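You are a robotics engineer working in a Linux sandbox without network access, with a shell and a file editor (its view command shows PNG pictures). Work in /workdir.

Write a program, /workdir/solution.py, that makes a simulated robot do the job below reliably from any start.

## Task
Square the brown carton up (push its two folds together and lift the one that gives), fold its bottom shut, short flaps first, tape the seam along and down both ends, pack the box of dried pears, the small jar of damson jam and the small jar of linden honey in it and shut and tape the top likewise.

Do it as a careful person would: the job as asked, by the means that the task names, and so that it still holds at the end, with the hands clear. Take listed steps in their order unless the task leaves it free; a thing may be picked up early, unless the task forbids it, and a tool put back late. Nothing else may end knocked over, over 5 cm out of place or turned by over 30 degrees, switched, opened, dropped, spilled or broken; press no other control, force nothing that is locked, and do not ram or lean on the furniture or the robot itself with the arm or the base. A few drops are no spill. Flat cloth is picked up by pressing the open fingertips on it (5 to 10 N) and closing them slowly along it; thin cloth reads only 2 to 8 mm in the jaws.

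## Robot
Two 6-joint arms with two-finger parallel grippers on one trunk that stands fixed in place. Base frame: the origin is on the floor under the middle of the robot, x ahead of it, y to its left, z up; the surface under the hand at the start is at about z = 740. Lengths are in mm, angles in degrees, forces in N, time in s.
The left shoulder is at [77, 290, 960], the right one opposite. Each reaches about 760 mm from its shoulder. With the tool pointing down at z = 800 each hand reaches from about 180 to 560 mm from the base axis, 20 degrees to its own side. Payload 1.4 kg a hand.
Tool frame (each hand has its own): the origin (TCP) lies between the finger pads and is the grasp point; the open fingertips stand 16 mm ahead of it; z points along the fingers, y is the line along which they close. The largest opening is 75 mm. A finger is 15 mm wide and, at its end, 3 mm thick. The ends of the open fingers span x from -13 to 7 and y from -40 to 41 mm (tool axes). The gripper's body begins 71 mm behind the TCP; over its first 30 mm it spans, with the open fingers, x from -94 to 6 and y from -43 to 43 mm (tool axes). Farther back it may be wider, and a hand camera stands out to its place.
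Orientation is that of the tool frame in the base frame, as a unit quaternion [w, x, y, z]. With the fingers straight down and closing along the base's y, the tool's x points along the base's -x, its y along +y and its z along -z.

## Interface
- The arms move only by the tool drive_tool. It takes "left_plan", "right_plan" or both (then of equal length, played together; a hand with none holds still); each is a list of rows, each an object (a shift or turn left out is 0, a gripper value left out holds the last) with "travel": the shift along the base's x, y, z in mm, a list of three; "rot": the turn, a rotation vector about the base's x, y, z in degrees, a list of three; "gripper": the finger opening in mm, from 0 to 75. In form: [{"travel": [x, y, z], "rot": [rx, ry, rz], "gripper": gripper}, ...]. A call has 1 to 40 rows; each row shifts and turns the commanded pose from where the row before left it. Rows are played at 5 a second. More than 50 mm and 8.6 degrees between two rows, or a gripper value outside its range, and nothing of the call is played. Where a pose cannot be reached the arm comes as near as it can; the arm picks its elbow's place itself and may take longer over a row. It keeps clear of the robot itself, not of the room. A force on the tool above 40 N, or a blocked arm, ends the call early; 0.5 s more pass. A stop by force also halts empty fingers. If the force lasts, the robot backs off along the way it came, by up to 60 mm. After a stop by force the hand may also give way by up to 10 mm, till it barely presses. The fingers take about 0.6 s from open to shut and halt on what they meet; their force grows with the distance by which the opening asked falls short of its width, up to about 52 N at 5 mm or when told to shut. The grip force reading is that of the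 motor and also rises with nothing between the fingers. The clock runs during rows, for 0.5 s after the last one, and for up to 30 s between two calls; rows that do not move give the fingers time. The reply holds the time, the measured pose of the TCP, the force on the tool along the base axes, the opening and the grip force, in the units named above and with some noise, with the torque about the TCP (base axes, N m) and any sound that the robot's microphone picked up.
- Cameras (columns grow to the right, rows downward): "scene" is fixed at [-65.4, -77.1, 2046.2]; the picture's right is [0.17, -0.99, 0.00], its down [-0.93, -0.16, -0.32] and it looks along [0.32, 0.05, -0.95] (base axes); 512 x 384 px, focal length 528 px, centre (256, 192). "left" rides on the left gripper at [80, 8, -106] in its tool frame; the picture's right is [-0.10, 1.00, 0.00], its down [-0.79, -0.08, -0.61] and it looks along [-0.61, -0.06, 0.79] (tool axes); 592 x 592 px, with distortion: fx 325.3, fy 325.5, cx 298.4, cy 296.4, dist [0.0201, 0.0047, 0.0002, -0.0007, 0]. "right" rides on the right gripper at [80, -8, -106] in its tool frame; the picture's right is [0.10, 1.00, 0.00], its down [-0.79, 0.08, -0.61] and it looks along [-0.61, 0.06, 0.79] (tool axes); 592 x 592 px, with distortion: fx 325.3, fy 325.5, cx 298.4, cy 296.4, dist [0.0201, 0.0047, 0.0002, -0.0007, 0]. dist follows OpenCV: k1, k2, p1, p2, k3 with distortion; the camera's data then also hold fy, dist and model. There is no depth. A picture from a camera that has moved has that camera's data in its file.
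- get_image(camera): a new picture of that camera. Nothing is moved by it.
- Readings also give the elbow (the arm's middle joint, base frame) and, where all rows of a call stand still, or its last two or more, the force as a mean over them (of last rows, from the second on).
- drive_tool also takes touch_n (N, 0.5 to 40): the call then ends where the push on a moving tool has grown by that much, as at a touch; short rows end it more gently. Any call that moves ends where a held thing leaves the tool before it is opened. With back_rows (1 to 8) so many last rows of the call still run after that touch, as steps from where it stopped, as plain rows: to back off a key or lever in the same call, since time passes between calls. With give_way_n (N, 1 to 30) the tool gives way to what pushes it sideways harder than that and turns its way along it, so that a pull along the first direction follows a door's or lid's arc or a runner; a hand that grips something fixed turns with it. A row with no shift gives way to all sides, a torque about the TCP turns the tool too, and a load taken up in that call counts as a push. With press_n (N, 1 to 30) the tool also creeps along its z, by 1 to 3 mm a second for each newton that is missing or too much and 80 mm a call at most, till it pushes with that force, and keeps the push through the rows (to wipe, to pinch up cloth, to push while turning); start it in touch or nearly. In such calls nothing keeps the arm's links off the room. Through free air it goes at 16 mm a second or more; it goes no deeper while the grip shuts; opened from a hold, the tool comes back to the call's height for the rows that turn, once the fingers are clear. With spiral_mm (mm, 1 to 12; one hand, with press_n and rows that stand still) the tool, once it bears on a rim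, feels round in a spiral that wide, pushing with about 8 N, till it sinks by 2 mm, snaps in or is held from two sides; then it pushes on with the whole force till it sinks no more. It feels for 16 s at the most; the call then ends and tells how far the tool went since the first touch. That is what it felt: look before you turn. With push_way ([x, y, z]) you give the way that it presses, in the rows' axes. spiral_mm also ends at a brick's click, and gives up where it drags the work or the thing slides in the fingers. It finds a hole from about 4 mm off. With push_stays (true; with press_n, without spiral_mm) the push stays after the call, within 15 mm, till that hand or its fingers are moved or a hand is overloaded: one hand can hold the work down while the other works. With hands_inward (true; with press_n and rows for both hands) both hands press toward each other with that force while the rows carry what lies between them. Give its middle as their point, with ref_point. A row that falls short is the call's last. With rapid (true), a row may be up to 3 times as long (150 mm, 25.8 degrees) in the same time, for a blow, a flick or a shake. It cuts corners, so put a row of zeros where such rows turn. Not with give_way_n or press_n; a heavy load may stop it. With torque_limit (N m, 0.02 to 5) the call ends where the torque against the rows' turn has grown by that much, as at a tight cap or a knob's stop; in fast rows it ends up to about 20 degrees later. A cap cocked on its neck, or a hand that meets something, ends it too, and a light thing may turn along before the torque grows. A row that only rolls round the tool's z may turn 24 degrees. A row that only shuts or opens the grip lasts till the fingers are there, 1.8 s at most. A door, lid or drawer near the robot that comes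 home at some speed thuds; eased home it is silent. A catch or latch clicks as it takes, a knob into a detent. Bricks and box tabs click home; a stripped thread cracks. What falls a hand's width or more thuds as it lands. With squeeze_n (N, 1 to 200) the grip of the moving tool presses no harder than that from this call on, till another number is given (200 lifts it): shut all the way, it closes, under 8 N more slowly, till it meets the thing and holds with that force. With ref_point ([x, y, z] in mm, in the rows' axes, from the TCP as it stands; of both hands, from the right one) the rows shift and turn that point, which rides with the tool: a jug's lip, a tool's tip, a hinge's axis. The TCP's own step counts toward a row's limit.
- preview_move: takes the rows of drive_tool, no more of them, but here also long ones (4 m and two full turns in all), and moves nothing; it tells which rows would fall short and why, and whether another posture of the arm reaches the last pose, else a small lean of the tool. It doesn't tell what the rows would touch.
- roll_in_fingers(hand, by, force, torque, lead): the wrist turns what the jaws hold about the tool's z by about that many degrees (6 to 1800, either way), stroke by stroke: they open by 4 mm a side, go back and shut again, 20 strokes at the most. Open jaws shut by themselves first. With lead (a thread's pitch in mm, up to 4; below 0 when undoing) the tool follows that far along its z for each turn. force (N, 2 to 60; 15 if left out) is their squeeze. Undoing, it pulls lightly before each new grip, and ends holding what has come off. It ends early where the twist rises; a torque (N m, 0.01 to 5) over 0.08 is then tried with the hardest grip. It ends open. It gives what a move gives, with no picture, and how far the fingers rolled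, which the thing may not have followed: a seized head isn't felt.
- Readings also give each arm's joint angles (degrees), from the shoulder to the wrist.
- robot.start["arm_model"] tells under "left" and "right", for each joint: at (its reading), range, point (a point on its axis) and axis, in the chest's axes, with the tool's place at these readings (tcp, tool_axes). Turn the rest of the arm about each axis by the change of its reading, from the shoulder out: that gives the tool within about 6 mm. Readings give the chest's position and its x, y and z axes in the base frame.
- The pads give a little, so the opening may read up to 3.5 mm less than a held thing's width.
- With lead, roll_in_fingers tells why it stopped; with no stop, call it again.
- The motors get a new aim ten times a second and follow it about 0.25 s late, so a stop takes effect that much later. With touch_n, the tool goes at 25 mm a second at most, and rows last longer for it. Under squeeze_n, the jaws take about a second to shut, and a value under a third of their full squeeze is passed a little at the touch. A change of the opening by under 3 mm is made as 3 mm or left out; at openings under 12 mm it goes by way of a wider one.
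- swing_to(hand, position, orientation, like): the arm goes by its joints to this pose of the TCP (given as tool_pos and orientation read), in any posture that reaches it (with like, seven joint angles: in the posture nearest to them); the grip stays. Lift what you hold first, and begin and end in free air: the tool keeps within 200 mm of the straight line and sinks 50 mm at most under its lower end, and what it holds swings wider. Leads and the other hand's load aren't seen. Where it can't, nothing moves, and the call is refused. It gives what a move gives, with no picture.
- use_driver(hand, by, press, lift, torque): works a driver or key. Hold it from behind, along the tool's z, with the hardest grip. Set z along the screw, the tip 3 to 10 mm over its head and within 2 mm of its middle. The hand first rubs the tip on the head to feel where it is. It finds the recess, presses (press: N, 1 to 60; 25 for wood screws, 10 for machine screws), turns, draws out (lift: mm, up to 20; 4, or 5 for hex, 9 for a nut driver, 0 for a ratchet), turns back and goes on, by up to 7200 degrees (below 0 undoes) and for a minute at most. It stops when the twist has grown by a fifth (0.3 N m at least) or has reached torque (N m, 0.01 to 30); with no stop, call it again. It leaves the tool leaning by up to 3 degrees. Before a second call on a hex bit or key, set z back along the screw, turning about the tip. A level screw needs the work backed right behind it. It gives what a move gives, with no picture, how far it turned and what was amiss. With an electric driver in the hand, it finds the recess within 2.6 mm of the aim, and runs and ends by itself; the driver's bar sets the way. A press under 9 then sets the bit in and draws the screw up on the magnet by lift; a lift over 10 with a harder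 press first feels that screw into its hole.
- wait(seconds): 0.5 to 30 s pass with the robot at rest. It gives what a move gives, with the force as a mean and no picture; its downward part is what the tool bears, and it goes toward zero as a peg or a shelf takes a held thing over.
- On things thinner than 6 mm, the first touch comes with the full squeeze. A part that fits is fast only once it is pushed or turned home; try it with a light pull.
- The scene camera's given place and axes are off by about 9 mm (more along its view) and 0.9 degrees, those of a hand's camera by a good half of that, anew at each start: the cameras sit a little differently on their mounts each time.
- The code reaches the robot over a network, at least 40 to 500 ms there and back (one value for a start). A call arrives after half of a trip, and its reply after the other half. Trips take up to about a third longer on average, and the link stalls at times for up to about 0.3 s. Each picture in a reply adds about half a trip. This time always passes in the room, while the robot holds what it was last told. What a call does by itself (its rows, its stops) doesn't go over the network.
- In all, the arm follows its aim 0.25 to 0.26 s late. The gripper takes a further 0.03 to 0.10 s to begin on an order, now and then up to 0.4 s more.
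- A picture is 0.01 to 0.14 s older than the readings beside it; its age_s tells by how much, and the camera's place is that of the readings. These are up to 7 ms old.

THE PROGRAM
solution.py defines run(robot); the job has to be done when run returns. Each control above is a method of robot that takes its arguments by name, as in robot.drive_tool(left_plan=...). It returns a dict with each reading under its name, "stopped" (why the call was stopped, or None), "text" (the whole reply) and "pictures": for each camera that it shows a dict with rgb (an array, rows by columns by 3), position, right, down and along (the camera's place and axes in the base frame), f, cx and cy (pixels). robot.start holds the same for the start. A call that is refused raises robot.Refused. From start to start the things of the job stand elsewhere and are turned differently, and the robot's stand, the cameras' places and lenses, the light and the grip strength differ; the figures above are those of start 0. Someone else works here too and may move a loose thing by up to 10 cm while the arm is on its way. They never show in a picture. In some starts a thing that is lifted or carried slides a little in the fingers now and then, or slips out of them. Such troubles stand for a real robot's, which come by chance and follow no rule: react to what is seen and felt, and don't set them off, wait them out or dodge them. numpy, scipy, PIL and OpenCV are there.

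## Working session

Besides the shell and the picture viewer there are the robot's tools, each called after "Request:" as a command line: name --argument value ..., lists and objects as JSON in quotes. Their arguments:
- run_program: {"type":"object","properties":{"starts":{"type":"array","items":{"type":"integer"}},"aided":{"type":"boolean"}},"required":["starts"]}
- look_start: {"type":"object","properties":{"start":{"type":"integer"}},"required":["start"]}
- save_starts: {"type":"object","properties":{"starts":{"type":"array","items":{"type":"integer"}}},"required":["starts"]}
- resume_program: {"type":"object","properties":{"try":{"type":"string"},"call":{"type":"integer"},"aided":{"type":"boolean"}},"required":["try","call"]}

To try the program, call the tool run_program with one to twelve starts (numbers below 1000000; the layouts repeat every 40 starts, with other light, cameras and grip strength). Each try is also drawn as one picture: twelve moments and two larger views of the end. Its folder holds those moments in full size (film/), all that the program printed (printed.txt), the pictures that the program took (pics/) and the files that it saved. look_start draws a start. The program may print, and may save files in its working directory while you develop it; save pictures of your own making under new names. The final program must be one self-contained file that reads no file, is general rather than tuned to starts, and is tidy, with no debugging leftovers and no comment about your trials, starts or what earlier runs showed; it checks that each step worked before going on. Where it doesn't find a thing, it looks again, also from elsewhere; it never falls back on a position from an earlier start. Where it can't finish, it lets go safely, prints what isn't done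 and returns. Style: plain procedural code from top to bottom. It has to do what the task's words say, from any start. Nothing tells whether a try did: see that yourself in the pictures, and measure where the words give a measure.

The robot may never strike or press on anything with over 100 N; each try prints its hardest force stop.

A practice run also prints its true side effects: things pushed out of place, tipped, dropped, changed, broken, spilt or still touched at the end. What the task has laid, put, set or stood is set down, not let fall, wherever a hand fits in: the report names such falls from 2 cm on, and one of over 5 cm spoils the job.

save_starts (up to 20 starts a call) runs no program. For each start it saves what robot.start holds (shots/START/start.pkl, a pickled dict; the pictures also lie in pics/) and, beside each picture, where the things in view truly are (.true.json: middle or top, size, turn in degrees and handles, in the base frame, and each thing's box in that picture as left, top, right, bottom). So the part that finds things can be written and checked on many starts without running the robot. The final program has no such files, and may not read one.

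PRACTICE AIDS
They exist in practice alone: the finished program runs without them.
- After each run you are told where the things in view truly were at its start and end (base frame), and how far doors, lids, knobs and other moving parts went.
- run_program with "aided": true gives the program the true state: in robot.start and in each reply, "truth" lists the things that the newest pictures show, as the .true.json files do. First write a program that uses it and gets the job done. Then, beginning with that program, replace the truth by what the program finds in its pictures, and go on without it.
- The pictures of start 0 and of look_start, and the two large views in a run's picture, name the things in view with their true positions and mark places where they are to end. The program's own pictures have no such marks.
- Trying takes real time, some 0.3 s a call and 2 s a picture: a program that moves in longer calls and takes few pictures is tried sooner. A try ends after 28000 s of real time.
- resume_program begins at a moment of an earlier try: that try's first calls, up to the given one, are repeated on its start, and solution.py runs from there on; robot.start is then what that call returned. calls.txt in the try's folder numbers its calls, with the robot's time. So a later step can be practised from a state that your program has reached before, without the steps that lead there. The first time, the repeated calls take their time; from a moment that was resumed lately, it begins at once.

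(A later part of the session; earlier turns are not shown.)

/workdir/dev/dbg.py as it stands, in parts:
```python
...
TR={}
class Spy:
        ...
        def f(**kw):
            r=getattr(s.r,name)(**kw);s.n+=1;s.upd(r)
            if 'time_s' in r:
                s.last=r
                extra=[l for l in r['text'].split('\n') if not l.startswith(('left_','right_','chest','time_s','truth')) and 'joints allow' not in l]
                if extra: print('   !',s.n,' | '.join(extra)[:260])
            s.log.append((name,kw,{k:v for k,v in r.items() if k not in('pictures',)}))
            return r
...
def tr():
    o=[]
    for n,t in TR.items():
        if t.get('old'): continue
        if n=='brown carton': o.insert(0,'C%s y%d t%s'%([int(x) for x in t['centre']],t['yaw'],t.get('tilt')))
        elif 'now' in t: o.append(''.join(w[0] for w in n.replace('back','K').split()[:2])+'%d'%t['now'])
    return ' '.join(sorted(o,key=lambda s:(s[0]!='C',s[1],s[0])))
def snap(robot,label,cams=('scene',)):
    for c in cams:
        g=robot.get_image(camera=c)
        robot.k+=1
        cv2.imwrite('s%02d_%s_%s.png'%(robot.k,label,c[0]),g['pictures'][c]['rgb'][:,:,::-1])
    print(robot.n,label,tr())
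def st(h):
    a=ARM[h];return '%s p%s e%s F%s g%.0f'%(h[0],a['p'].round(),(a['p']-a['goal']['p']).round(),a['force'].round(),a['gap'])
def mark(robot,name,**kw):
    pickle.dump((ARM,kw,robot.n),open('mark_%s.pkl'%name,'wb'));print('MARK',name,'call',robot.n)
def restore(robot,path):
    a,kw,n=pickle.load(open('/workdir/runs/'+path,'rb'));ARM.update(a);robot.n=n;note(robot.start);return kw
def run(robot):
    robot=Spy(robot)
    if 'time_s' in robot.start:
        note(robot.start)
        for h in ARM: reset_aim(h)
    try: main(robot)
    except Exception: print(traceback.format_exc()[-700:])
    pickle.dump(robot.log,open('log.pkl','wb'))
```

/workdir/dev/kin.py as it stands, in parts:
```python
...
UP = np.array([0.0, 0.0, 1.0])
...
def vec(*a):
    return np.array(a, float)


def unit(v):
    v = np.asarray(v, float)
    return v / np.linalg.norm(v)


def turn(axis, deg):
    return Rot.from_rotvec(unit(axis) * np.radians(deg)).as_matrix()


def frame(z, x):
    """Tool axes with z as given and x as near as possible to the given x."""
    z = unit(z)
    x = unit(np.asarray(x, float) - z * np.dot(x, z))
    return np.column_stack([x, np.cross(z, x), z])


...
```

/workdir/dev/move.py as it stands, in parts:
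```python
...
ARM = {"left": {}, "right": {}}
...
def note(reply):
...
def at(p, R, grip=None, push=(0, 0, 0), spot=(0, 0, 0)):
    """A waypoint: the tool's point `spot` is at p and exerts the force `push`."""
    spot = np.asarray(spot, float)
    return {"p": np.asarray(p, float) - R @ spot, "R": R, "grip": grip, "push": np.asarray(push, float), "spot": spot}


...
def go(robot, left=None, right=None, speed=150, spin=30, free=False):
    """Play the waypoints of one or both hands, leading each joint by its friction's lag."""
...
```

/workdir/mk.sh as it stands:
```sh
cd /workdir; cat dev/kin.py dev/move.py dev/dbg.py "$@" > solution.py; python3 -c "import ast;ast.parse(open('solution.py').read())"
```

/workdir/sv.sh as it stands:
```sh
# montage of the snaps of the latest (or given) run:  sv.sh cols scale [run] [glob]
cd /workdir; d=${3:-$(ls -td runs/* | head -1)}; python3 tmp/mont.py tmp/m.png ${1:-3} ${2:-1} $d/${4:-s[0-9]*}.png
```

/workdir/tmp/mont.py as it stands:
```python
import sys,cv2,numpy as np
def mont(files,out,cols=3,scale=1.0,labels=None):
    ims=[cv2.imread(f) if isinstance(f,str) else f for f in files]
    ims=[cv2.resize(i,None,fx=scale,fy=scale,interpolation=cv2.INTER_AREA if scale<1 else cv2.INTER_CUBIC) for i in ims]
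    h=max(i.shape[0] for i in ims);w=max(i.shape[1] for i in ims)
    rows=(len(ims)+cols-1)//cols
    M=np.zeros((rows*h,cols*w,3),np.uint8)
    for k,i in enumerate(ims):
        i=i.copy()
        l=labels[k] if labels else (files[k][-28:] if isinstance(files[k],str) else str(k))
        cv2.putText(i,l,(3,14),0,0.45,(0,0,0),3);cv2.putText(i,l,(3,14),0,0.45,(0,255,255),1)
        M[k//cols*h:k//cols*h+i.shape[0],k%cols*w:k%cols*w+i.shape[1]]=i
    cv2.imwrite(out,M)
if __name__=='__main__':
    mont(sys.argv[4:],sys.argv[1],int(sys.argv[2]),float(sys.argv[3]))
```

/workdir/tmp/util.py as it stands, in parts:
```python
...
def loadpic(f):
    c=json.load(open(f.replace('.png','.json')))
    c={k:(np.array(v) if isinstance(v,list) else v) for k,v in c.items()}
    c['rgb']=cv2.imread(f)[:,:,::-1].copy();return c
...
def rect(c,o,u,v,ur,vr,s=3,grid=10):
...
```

View /workdir/tmp/m.png

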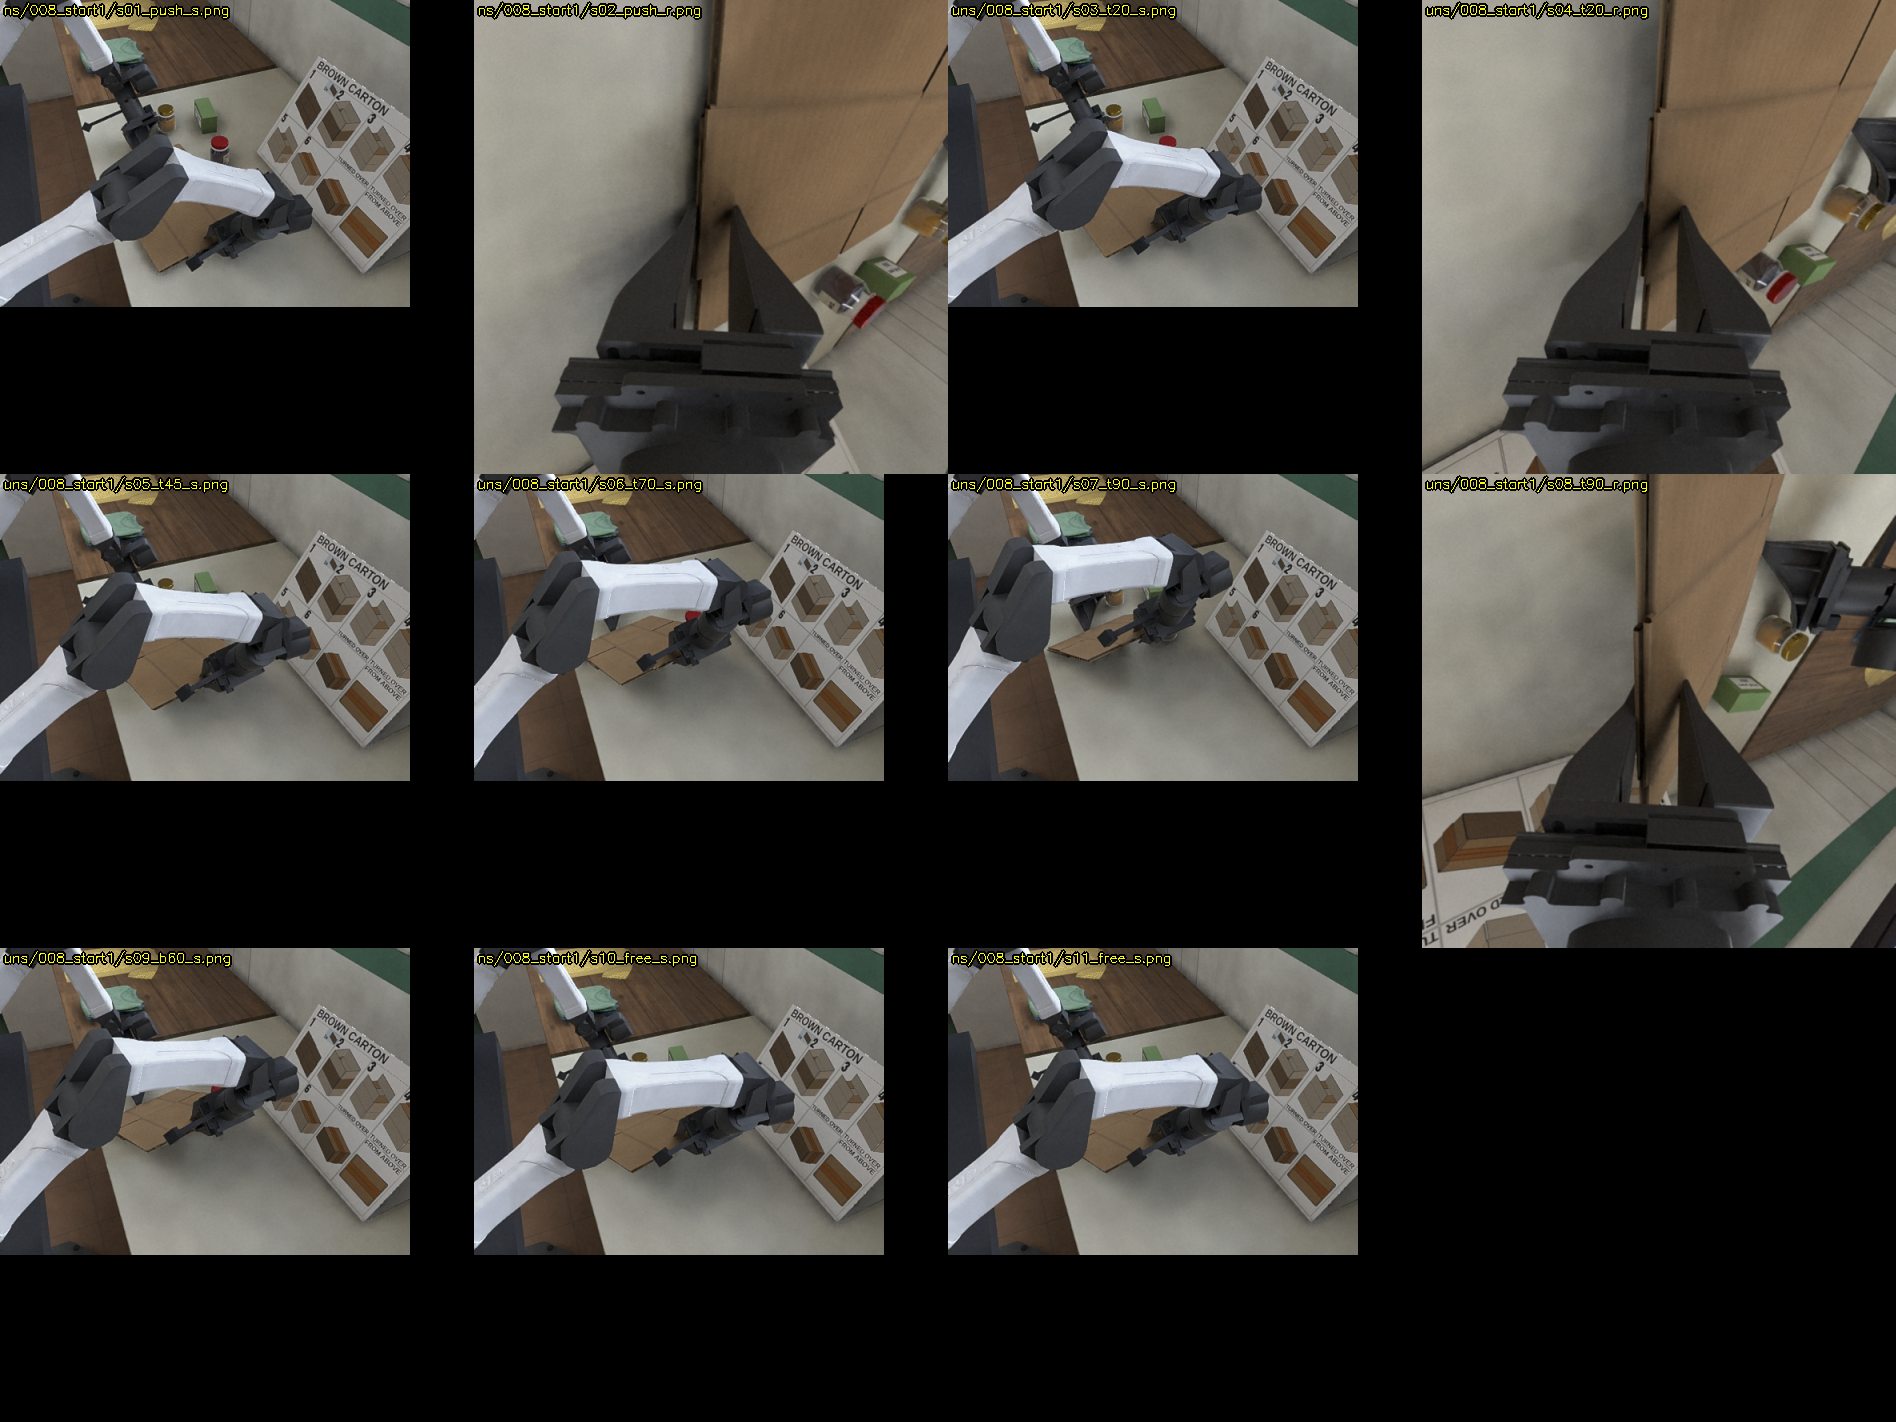

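```bash
cd /workdir; cat > dev/x2.py <<'E'
TIP=vec(0,0,16)
def main(robot):
    restore(robot,'006_start1/mark_a.pkl')
    c=vec(436,17,740);a=turn(UP,-77)[:,0];b=np.cross(UP,a)
    A=c-100*a;B=c+100*a+4*UP
    L=frame(0.25*a-UP,-b);R=frame(-a*0.25-UP,-b)
    C=lambda t,r=142:B+r*(a*np.cos(np.radians(t))+UP*np.sin(np.radians(t)))
    go(robot,left=[at(A-20*a+100*UP,L,0,spot=TIP),at(A-20*a+15*UP,L,0,spot=TIP)],right=[at(C(0)+20*a+60*UP,R,0,spot=TIP),at(C(0)+20*a+12*UP,R,0,spot=TIP)],free=True);print(st('left'),st('right'))
    go(robot,left=[at(A-15*a,L,spot=TIP,push=-UP),at(A-3*a,L,spot=TIP,push=-UP)],right=[at(C(0)+15*a-4*UP,R,spot=TIP,push=-UP),at(C(0)-4*UP,R,spot=TIP,push=-UP)],speed=30);print(st('left'),st('right'))
    snap(robot,'push',('left','right','scene'))
    for F in [4,8,14,20,26,32]:
        go(robot,left=at(A-3*a,L,spot=TIP,push=-UP+F*a),right=at(C(0)-4*UP,R,spot=TIP,push=-F*a),speed=30);print(st('left'),st('right'),tr())
    snap(robot,'push',('left','right','scene'))
    for t in [5,10,15,20]:
        go(robot,right=at(C(t)-4*UP,R,spot=TIP,push=30*unit(A-C(t))),speed=30);print(st('left'),st('right'),tr())
    snap(robot,'push',('left','right','scene'))
E
./mk.sh dev/x2.py
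```

```text
(no output)
```

Request:
resume_program --try "006_start1" --call 20 --aided true

```text
start 1: the program ran to its end; ended at 47 s after 11 calls; force stops 0; side effects: parcel is still touched; parcel right is still touched; picture: runs/009_start1/film.png
truly, at the start (base frame, mm): brown carton middle [446.0, -31.0, 742.0], turned -75.0 degrees; box of dried pears middle [648.0, 197.0, 770.0], turned -98.0 degrees; brown carton inside top [403.0, -43.0, 813.0], turned -75.0 degrees; small jar of damson jam middle [620.0, 29.0, 776.0], turned 70.0 degrees; small jar of linden honey middle [533.0, 219.0, 776.0], turned -125.0 degrees; brown carton front bottom flap middle [363.0, -54.0, 742.0], turned to 0.0 degrees (shut 90.0, open 0.0); brown carton left bottom flap middle [359.0, -24.0, 748.0], turned to 0.0 degrees (shut 90.0, open 0.0); brown carton back bottom flap middle [399.0, -189.0, 751.0], turned to 0.0 degrees (shut 90.0, open 0.0); brown carton left wall middle [438.0, -2.0, 748.0], turned to 2.0 degrees (shut 90.0, open 0.0); brown carton right bottom flap middle [411.0, -217.0, 744.0], turned to -0.0 degrees (shut 90.0, open 0.0); brown carton back wall middle [482.0, -167.0, 751.0], turned to 178.0 degrees (shut 90.0, open 0.0); brown carton right wall middle [490.0, -196.0, 744.0], turned to 2.0 degrees (shut 90.0, open 0.0); brown carton left top flap middle [518.0, 19.0, 748.0], turned to 0.0 degrees (shut 90.0, open 0.0); brown carton front top flap middle [529.0, -9.0, 742.0], turned to 0.0 degrees (shut 90.0, open 0.0); brown carton back top flap middle [566.0, -144.0, 751.0], turned to 0.0 degrees (shut 90.0, open 0.0); brown carton right top flap middle [570.0, -174.0, 744.0], turned to -0.0 degrees (shut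 90.0, open 0.0)
truly, at the end (base frame, mm): brown carton middle [440.0, 17.0, 742.0], turned -78.0 degrees; box of dried pears middle [648.0, 197.0, 770.0], turned -98.0 degrees; small jar of damson jam middle [620.0, 29.0, 776.0], turned 70.0 degrees; small jar of linden honey middle [533.0, 219.0, 776.0], turned -125.0 degrees; brown carton left wall middle [434.0, 46.0, 748.0], turned to 2.0 degrees (shut 90.0, open 0.0); brown carton right wall middle [474.0, -150.0, 744.0], turned to 2.0 degrees (shut 90.0, open 0.0); brown carton back wall middle [468.0, -120.0, 751.0], turned to 178.0 degrees (shut 90.0, open 0.0); brown carton left bottom flap middle [353.0, 30.0, 748.0], turned to 0.0 degrees (shut 90.0, open 0.0); brown carton left top flap middle [514.0, 63.0, 748.0], turned to 0.0 degrees (shut 90.0, open 0.0); brown carton right bottom flap middle [393.0, -166.0, 744.0], turned to -0.0 degrees (shut 90.0, open 0.0); brown carton back top flap middle [553.0, -103.0, 751.0], turned to 0.0 degrees (shut 90.0, open 0.0); brown carton front bottom flap middle [355.0, -1.0, 742.0], turned to 0.0 degrees (shut 90.0, open 0.0); brown carton front top flap middle [524.0, 34.0, 742.0], turned to 0.1 degrees (shut 90.0, open 0.0); brown carton back bottom flap middle [384.0, -138.0, 751.0], turned to 0.0 degrees (shut 90.0, open 0.0); carton leaflet middle [840.0, -185.0, 873.0], turned -86.0 degrees
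truly, parts that move: brown carton front bottom flap turns from 90 (shut) to 0 (open) degrees: 0 at the start, 0 to 0 on the way, 0 at the end; brown carton left bottom flap turns from 90 (shut) to 0 (open) degrees: 0 at the start, 0 to 0 on the way, 0 at the end; brown carton back bottom flap turns from 90 (shut) to 0 (open) degrees: 0 at the start, 0 to 0 on the way, 0 at the end; brown carton left wall turns from 90 (shut) to 0 (open) degrees: 2 at the start, 2 to 2 on the way, 2 at the end; brown carton right bottom flap turns from 90 (shut) to 0 (open) degrees: -0 at the start, -0 to -0 on the way, -0 at the end; brown carton back wall turns from 90 (shut) to 0 (open) degrees: 178 at the start, 178 to 178 on the way, 178 at the end; brown carton right wall turns from 90 (shut) to 0 (open) degrees: 2 at the start, 2 to 2 on the way, 2 at the end; brown carton left top flap turns from 90 (shut) to 0 (open) degrees: 0 at the start, 0 to 0 on the way, 0 at the end
l p[400. 139. 767.] e[-8.  1. -4.] F[ 1. -0.  1.] g0 r p[ 498. -244.  779.] e[ 2. -2.  7.] F[1. 1. 1.] g0
l p[416. 121. 756.] e[ 4. -0.  1.] F[-4.  0.  2.] g0 r p[ 497. -231.  756.] e[ 6. -8.  0.] F[ 6. -2.  2.] g0
25 push C[436, 17, 742] y-77 t0 Kb0 fb0 lb0 rb0 Kt0 ft0 lt0 Kw178 lw2 rw2
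l p[417. 118. 758.] e[ 5. -4.  2.] F[-3.  5.  1.] g0 r p[ 494. -220.  756.] e[2. 3. 1.] F[ 5. -4. -1.] g0 C[438, 16, 742] y-78 t0 Kb0 fb0 lb0 rb0 Kt0 ft0 lt0 Kw178 lw2 rw2
l p[417. 116. 758.] e[ 5. -5.  2.] F[-5.  8.  1.] g0 r p[ 493. -218.  756.] e[2. 4. 1.] F[ 6. -7. -1.] g0 C[438, 16, 742] y-78 t0 Kb0 fb0 lb0 rb0 Kt0 ft0 lt0 Kw178 lw2 rw2
l p[417. 115. 758.] e[ 5. -6.  3.] F[-4. 14.  1.] g0 r p[ 492. -216.  757.] e[1. 6. 1.] F[  4. -13.  -1.] g0 C[440, 17, 742] y-78 t0 Kb0 fb0 lb0 rb0 Kt0 ft0 lt0 Kw178 lw2 rw2
l p[418. 113. 759.] e[ 6. -8.  3.] F[-5. 20.  1.] g0 r p[ 492. -214.  757.] e[0. 8. 1.] F[  6. -18.   0.] g0 C[440, 17, 742] y-78 t0 Kb0 fb0 lb0 rb0 Kt0 ft0 lt0 Kw178 lw2 rw2
l p[419. 111. 759.] e[  7. -10.   4.] F[-9. 24.  2.] g0 r p[ 491. -212.  757.] e[ 0. 11.  2.] F[  8. -23.  -2.] g0 C[440, 17, 742] y-78 t0 Kb0 fb0 lb0 rb0 Kt0 ft0 lt0 Kw178 lw2 rw2
   ! 31 stops so far: 1 | stopped in row 3 (right hand): the arm was blocked (hand on something outside); the commanded pose is now the measured one
Traceback (most recent call last):
  File "solution.py", line 224, in run
    try: main(robot)
         ~~~~^^^^^^^
  File "solution.py", line 238, in main
    go(robot,left=at(A-3*a,L,spot=TIP,push=-UP+F*a),right=at(C(0)-4*UP,R,spot=TIP,push=-F*a),speed=30);print(st('left'),st('right'),tr())
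    ~~^^^^^^^^^^^^^^^^^^^^^^^^^^^^^^^^^^^^^^^^^^^^^^^^^^^^^^^^^^^^^^^^^^^^^^^^^^^^^^^^^^^^^^^^^^^^^^^^
  File "solution.py", line 165, in go
    raise Trouble("a move was stopped: %s" % reply["stopped"])
<run_path>.Trouble: a move was stopped: stopped in row 3 (right hand): the arm was blocked (hand on something outside); the commanded pose is now the measured one
```

```bash
cd /workdir; ./sv.sh 3 0.7
```

```text
(no output)
```

View /workdir/tmp/m.png

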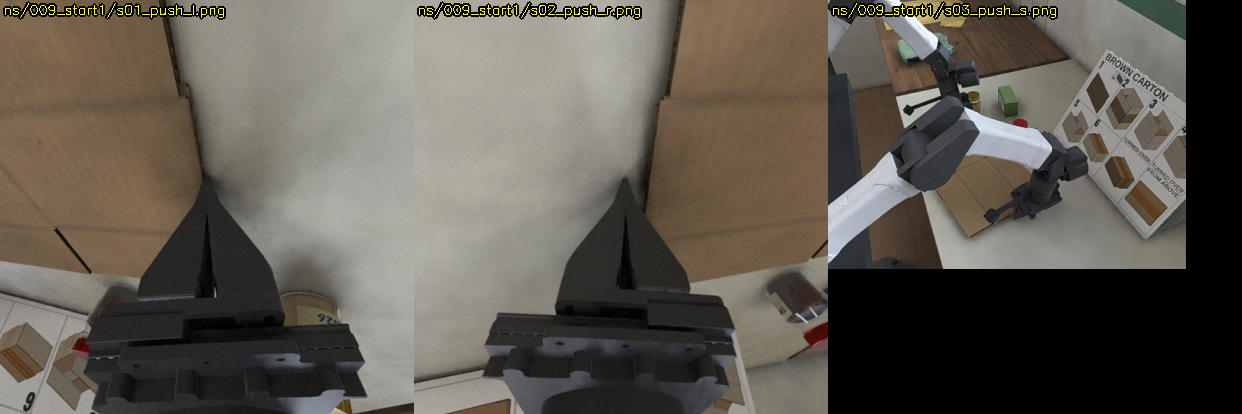

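```bash
cd /workdir; cat > dev/x2.py <<'E'
TIP=vec(0,0,16)
def main(robot):
    restore(robot,'006_start1/mark_a.pkl')
    for tl,trr,h in [(45,55,4),(45,55,1),(-10,-10,0),(45,-10,0)]:
        t=TR['brown carton'];c=vec(*t['centre'][:2],740);a=turn(UP,t['yaw'])[:,0];b=np.cross(UP,a)
        A=c-100*a;B=c+100*a
        L=frame(np.tan(np.radians(tl))*a-UP,-b);R=frame(-a*np.tan(np.radians(trr))-UP,-b)
        C=lambda t,r=142:B+r*(a*np.cos(np.radians(t))+UP*np.sin(np.radians(t)))
        print('=====',tl,trr,h)
        go(robot,left=[at(A-20*a+50*UP,L,0,spot=TIP),at(A-20*a+15*UP,L,0,spot=TIP)],right=[at(C(0)+20*a+50*UP,R,0,spot=TIP),at(C(0)+20*a+15*UP,R,0,spot=TIP)],free=True)
        go(robot,left=[at(A-15*a+2*UP,L,spot=TIP,push=-UP),at(A-3*a+2*UP,L,spot=TIP,push=-UP)],right=[at(C(0)+15*a+(2+h)*UP,R,spot=TIP),at(C(0)+(2+h)*UP,R,spot=TIP)],speed=30);print(st('left'),st('right'))
        F=6
        go(robot,left=at(A-3*a+2*UP,L,spot=TIP,push=-UP+F*a),right=at(C(0)+(2+h)*UP,R,spot=TIP,push=-F*a),speed=30);print(st('left'),st('right'),tr()[:22],tr()[-14:])
        for F,t in [(6,6),(14,6),(22,6),(28,8)]:
            go(robot,left=at(A-3*a+2*UP,L,spot=TIP,push=-UP+F*a),right=at(C(t)+(2+h)*UP,R,spot=TIP,push=F*unit(A-C(t))),speed=30);print(st('left'),st('right'),tr()[:22],tr()[-14:])
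            if TR['left wall']['now']>3 or (F>20 and tl*trr<1000): break
        snap(robot,'push',('left','right','scene'))
        if TR['left wall']['now']>3:
            mark(robot,'a',A=A,a=a);return
        go(robot,left=at(A-3*a+2*UP,L,spot=TIP),right=at(C(0)+(2+h)*UP,R,spot=TIP),speed=30)
        go(robot,left=at(A-20*a+5*UP,L,spot=TIP),right=at(C(0)+20*a+5*UP,R,spot=TIP),speed=30)
E
./mk.sh dev/x2.py
```

```text
(no output)
```

Request:
resume_program --try "006_start1" --call 20 --aided true

```text
start 1: the program ran to its end; ended at 29 s after 0 calls; force stops 0; side effects: none; picture: runs/010_start1/film.png
truly, at the start (base frame, mm): brown carton middle [446.0, -31.0, 742.0], turned -75.0 degrees; box of dried pears middle [648.0, 197.0, 770.0], turned -98.0 degrees; brown carton inside top [403.0, -43.0, 813.0], turned -75.0 degrees; small jar of damson jam middle [620.0, 29.0, 776.0], turned 70.0 degrees; small jar of linden honey middle [533.0, 219.0, 776.0], turned -125.0 degrees; brown carton front bottom flap middle [363.0, -54.0, 742.0], turned to 0.0 degrees (shut 90.0, open 0.0); brown carton left bottom flap middle [359.0, -24.0, 748.0], turned to 0.0 degrees (shut 90.0, open 0.0); brown carton back bottom flap middle [399.0, -189.0, 751.0], turned to 0.0 degrees (shut 90.0, open 0.0); brown carton left wall middle [438.0, -2.0, 748.0], turned to 2.0 degrees (shut 90.0, open 0.0); brown carton right bottom flap middle [411.0, -217.0, 744.0], turned to -0.0 degrees (shut 90.0, open 0.0); brown carton back wall middle [482.0, -167.0, 751.0], turned to 178.0 degrees (shut 90.0, open 0.0); brown carton right wall middle [490.0, -196.0, 744.0], turned to 2.0 degrees (shut 90.0, open 0.0); brown carton left top flap middle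 [518.0, 19.0, 748.0], turned to 0.0 degrees (shut 90.0, open 0.0); brown carton front top flap middle [529.0, -9.0, 742.0], turned to 0.0 degrees (shut 90.0, open 0.0); brown carton back top flap middle [566.0, -144.0, 751.0], turned to 0.0 degrees (shut 90.0, open 0.0); brown carton right top flap middle [570.0, -174.0, 744.0], turned to -0.0 degrees (shut 90.0, open 0.0)
truly, at the end (base frame, mm): brown carton middle [436.0, 17.0, 742.0], turned -77.0 degrees; box of dried pears middle [648.0, 197.0, 770.0], turned -98.0 degrees; brown carton inside top [393.0, 7.0, 813.0], turned -77.0 degrees; small jar of damson jam middle [620.0, 29.0, 776.0], turned 70.0 degrees; small jar of linden honey middle [533.0, 219.0, 776.0], turned -125.0 degrees; brown carton front bottom flap middle [352.0, -2.0, 742.0], turned to 0.0 degrees (shut 90.0, open 0.0); brown carton left bottom flap middle [349.0, 28.0, 748.0], turned to 0.0 degrees (shut 90.0, open 0.0); brown carton left wall middle [430.0, 47.0, 748.0], turned to 2.0 degrees (shut 90.0, open 0.0); brown carton back bottom flap middle [383.0, -138.0, 751.0], turned to 0.0 degrees (shut 90.0, open 0.0); brown carton back wall middle [467.0, -119.0, 751.0], turned to 178.0 degrees (shut 90.0, open 0.0); brown carton right bottom flap middle [394.0, -167.0, 744.0], turned to -0.0 degrees (shut 90.0, open 0.0); brown carton right wall middle [474.0, -149.0, 744.0], turned to 2.0 degrees (shut 90.0, open 0.0); brown carton front top flap middle [520.0, 36.0, 742.0], turned to 0.0 degrees (shut 90.0, open 0.0); brown carton left top flap middle [510.0, 65.0, 748.0], turned to 0.0 degrees (shut 90.0, open 0.0); brown carton back top flap middle [551.0, -100.0, 751.0], turned to 0.0 degrees (shut 90.0, open 0.0); brown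 carton right top flap middle [554.0, -130.0, 744.0], turned to -0.0 degrees (shut 90.0, open 0.0)
truly, parts that move: brown carton front bottom flap turns from 90 (shut) to 0 (open) degrees: 0 at the start, 0 to 0 on the way, 0 at the end; brown carton left bottom flap turns from 90 (shut) to 0 (open) degrees: 0 at the start, 0 to 0 on the way, 0 at the end; brown carton back bottom flap turns from 90 (shut) to 0 (open) degrees: 0 at the start, 0 to 0 on the way, 0 at the end; brown carton left wall turns from 90 (shut) to 0 (open) degrees: 2 at the start, 2 to 2 on the way, 2 at the end; brown carton right bottom flap turns from 90 (shut) to 0 (open) degrees: -0 at the start, -0 to -0 on the way, -0 at the end; brown carton back wall turns from 90 (shut) to 0 (open) degrees: 178 at the start, 178 to 178 on the way, 178 at the end; brown carton right wall turns from 90 (shut) to 0 (open) degrees: 2 at the start, 2 to 2 on the way, 2 at the end; brown carton left top flap turns from 90 (shut) to 0 (open) degrees: 0 at the start, 0 to 0 on the way, 0 at the end
===== 45 55 4
 last):
  File "solution.py", line 224, in run
    try: main(robot)
         ~~~~^^^^^^^
  File "solution.py", line 236, in main
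    go(robot,left=[at(A-20*a+50*UP,L,0,spot=TIP),at(A-20*a+15*UP,L,0,spot=TIP)],right=[at(C(0)+20*a+50*UP,R,0,spot=TIP),at(C(0)+20*a+15*UP,R,0,spot=TIP)],free=True)
    ~~^^^^^^^^^^^^^^^^^^^^^^^^^^^^^^^^^^^^^^^^^^^^^^^^^^^^^^^^^^^^^^^^^^^^^^^^^^^^^^^^^^^^^^^^^^^^^^^^^^^^^^^^^^^^^^^^^^^^^^^^^^^^^^^^^^^^^^^^^^^^^^^^^^^^^^^^^^^^^^
  File "solution.py", line 142, in go
    raise Trouble("the %s hand cannot reach %s (joints %s)" % (h, w["p"].round(), q.round()))
<run_path>.Trouble: the right hand cannot reach [ 491. -236.  801.] (joints [ -6.  81.  29.  92.  42. -28.])
```

```bash
cd /workdir; python3 -c "
import sys; sys.path.insert(0,'tmp')
from util import *
ims=[]
for s in range(40):
    c=loadpic(f'shots/{s}/pics/000_scene.png')
    im=rect(c,(0,0,742),(0,-1,0),(1,0,0),(-500,800),(50,950),0.24,0)
    for x in range(100,950,100): cv2.line(im,(0,int((950-x)*.24)),(400,int((950-x)*.24)),(255,0,0) if x%300==0 else (255,255,0),1)
    for y in (-300,0,300): cv2.line(im,(int((500-y)*.24),0),(int((500-y)*.24),400),(255,0,0),1)
    ims.append(im)
mont(ims,'tmp/m.png',6,labels=[str(s) for s in range(40)])
"
```

```text
(no output)
```

View /workdir/tmp/m.png

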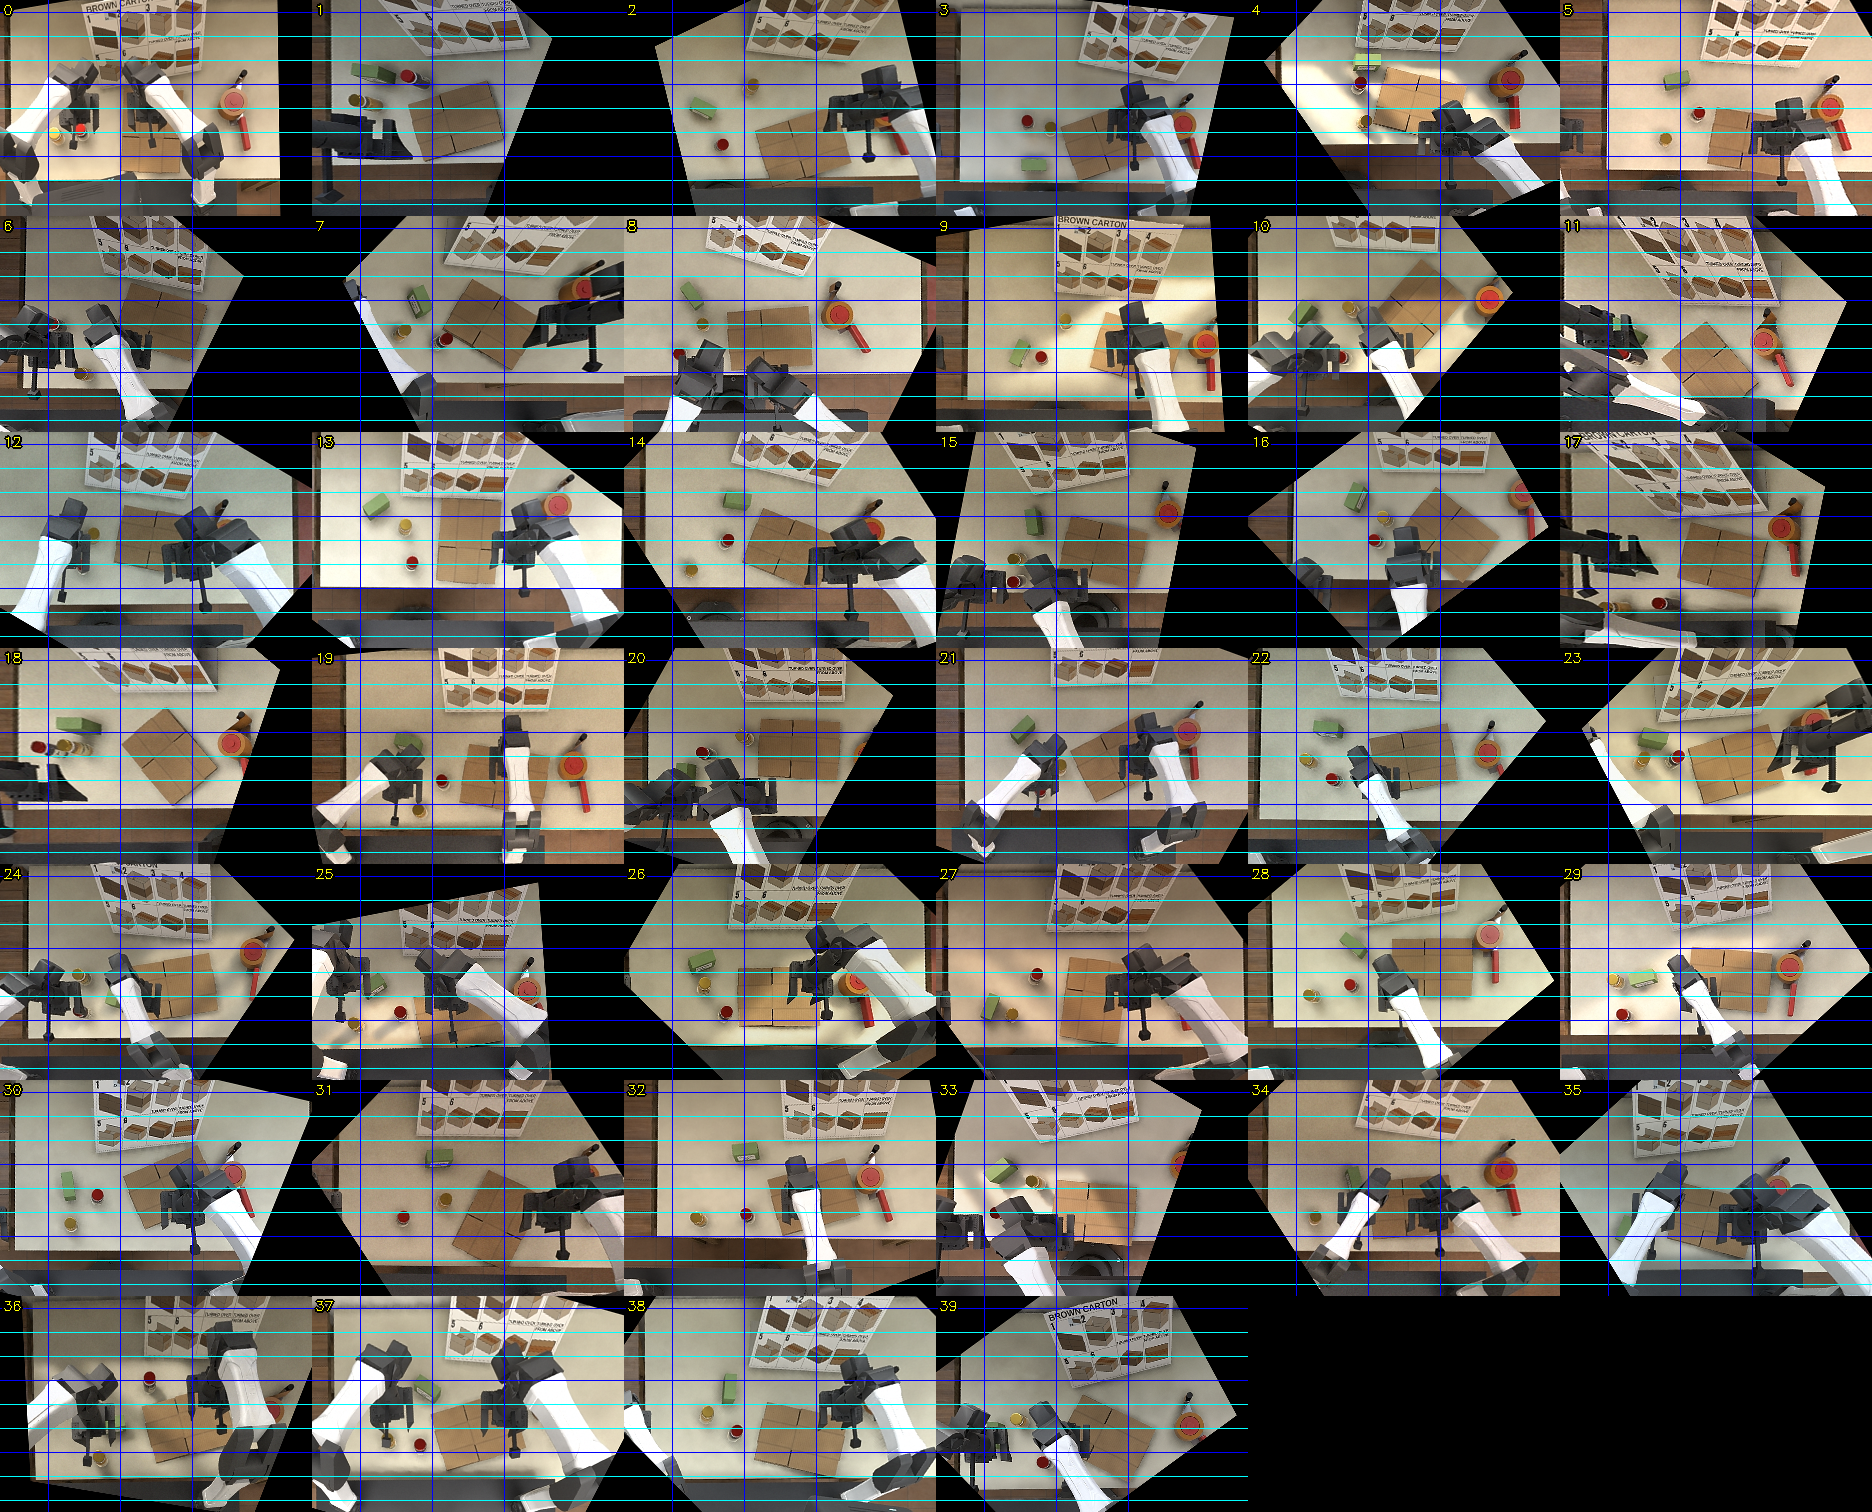

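```bash
cd /workdir
cat > dev/dry.py <<'E'
import sys,pickle,json,os,runpy,numpy as np
from scipy.spatial.transform import Rotation as Rot
os.makedirs('/workdir/tmp/dry',exist_ok=True);os.chdir('/workdir/tmp/dry')
S=int(os.environ.get('S',1))
G={'__name__':'sol'};exec(compile(open('/workdir/solution.py').read(),'solution.py','exec'),G)
G['DRY']=True
class Mock:
    class Refused(Exception):pass
    def __init__(s):
        s.start=pickle.load(open(f'/workdir/shots/{S}/start.pkl','rb'))
        s.start['truth']=sum([json.load(open(f'/workdir/shots/{S}/pics/000_{c}.true.json'))['things'] for c in('scene','left','right')],[])
        s.r=dict(s.start);s.lo={h:np.full(6,999.) for h in G['SIDE']};s.hi={h:np.full(6,-999.) for h in G['SIDE']};s.t=0
    def drive_tool(s,**kw):
        r=dict(s.r)
        for h in('left','right'):
            a=G['ARM'][h];p,R=a['aim'];rows=kw.get(h+'_plan',[])
            for row in rows:
                p=p+row.get('travel',[0,0,0]);R=Rot.from_rotvec(np.radians(row.get('rot',[0,0,0]))).as_matrix()@R
                if 'gripper' in row:r[h+'_opening']=row['gripper']
                q=G['joints_for'](h,p,R);s.lo[h]=np.minimum(s.lo[h],q);s.hi[h]=np.maximum(s.hi[h],q)
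            x,y,z,w=Rot.from_matrix(R).as_quat();r[h+'_tool_pos']=list(p);r[h+'_orientation']=[w,x,y,z]
            r[h+'_joint angles']=list(np.insert(G['joints_for'](h,p,R),2,0))
        s.t+=0.7+0.2*len(kw.get('left_plan',kw.get('right_plan')))
        r.pop('truth',None);s.r=r;return r
    def wait(s,**kw):return s.r
    def get_image(s,**kw):return {'pictures':s.start['pictures']}
m=Mock()
G['print']=lambda *a,**k: (print(*a) if 'line ' in str(a[0]) or os.environ.get('V') else None)
G['run'](m)
for h in m.lo:print('dry',h,m.lo[h].round(),m.hi[h].round(),'t=%d'%m.t)
E
cat > mk.sh <<'E'
cd /workdir; cat dev/kin.py dev/move.py dev/dbg.py "$@" > solution.py; python3 dev/dry.py
E
python3 - <<'E'
s=open('/workdir/dev/dbg.py').read()
s=s.replace("print(traceback.format_exc()[-700:])","print(' '.join('line %d'%f.lineno for f in traceback.extract_tb(sys.exc_info()[2])),repr(sys.exc_info()[1]))")
s=s.replace("pickle.dump((ARM,kw,robot.n)","kw['TR']=TR;pickle.dump((ARM,kw,robot.n)").replace("note(robot.start);return kw","note(robot.start);TR.update(kw.pop('TR',{}));return kw")
s=s.replace("TR={}","TR={};DRY=False;TIP=vec(0,0,16);X=vec(1,0,0);Y=vec(0,1,0)")
open('/workdir/dev/dbg.py','w').write(s)
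E
cat > dev/x2.py <<'E'
def flat():
    t=TR['brown carton'];c=vec(*t['centre'][:2],740);a=turn(UP,t['yaw'])[:,0];return c,a,np.cross(UP,a)
def main(robot):
    restore(robot,'006_start1/mark_a.pkl')
    c,a,b=flat();m=c+70*a+11*UP;D=frame((0.1,0,-1),-X)
    go(robot,left=[at(m-140*a+h*UP,D,0,spot=TIP) for h in (80,15)],right=[at(m+140*a+h*UP,D,0,spot=TIP) for h in (80,15)],free=True)
    go(robot,left=at(m-140*a,D,spot=TIP,push=-2*UP),right=at(m+140*a,D,spot=TIP,push=-2*UP))
    m=vec(395,-20,751);a=turn(UP,-92)[:,0]
    go(robot,left=at(m-140*a,D,spot=TIP,push=-2*UP),right=at(m+140*a,D,spot=TIP,push=-2*UP),speed=50)
    go(robot,left=at(m-140*a+40*UP,D,spot=TIP),right=at(m+140*a+40*UP,D,spot=TIP));print(tr())
    mark(robot,'flat')
    if DRY: TR['brown carton'].update(centre=[400,50,742],yaw=-90)
    for tl,trr,h in [(45,55,4),(45,55,1),(-10,-10,0),(45,-10,0)]:
        c,a,b=flat()
        A=c-100*a;B=c+100*a
        L=frame(np.tan(np.radians(tl))*a-UP,-b);R=frame(-a*np.tan(np.radians(trr))-UP,-b)
        C=lambda t,r=142:B+r*(a*np.cos(np.radians(t))+UP*np.sin(np.radians(t)))
        print('=====',tl,trr,h)
        go(robot,left=[at(A-20*a+50*UP,L,0,spot=TIP),at(A-20*a+15*UP,L,0,spot=TIP)],right=[at(C(0)+20*a+50*UP,R,0,spot=TIP),at(C(0)+20*a+15*UP,R,0,spot=TIP)],free=True)
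        go(robot,left=[at(A-15*a+2*UP,L,spot=TIP,push=-UP),at(A-3*a+2*UP,L,spot=TIP,push=-UP)],right=[at(C(0)+15*a+(2+h)*UP,R,spot=TIP),at(C(0)+(2+h)*UP,R,spot=TIP)],speed=30)
        F=6
        go(robot,left=at(A-3*a+2*UP,L,spot=TIP,push=-UP+F*a),right=at(C(0)+(2+h)*UP,R,spot=TIP,push=-F*a),speed=30);print(st('left'),st('right'),tr()[:22],tr()[-14:])
        for F,t in [(6,6),(14,6),(24,7)]:
            go(robot,left=at(A-3*a+2*UP,L,spot=TIP,push=-UP+F*a),right=at(C(t)+(2+h)*UP,R,spot=TIP,push=F*unit(A-C(t))),speed=30);print(st('right'),tr()[:24],tr()[-14:])
            if TR['left wall']['now']>3: break
        snap(robot,'push',('left','right','scene'))
        if TR['left wall']['now']>3:
            mark(robot,'a',A=A,a=a);return
        go(robot,left=at(A-3*a+2*UP,L,spot=TIP),right=at(C(0)+(2+h)*UP,R,spot=TIP),speed=30)
        go(robot,left=at(A-20*a+5*UP,L,spot=TIP),right=at(C(0)+20*a+5*UP,R,spot=TIP),speed=30)
E
./mk.sh dev/x2.py
```

```text
dry left [-32.   1.  64.  23.  28. -31.] [ 34.  56. 113.  70. 101.  34.] t=71
dry right [ -9.  28.  65.  31.  21. -18.] [ 32.  55. 108.  61. 100.  31.] t=71
```

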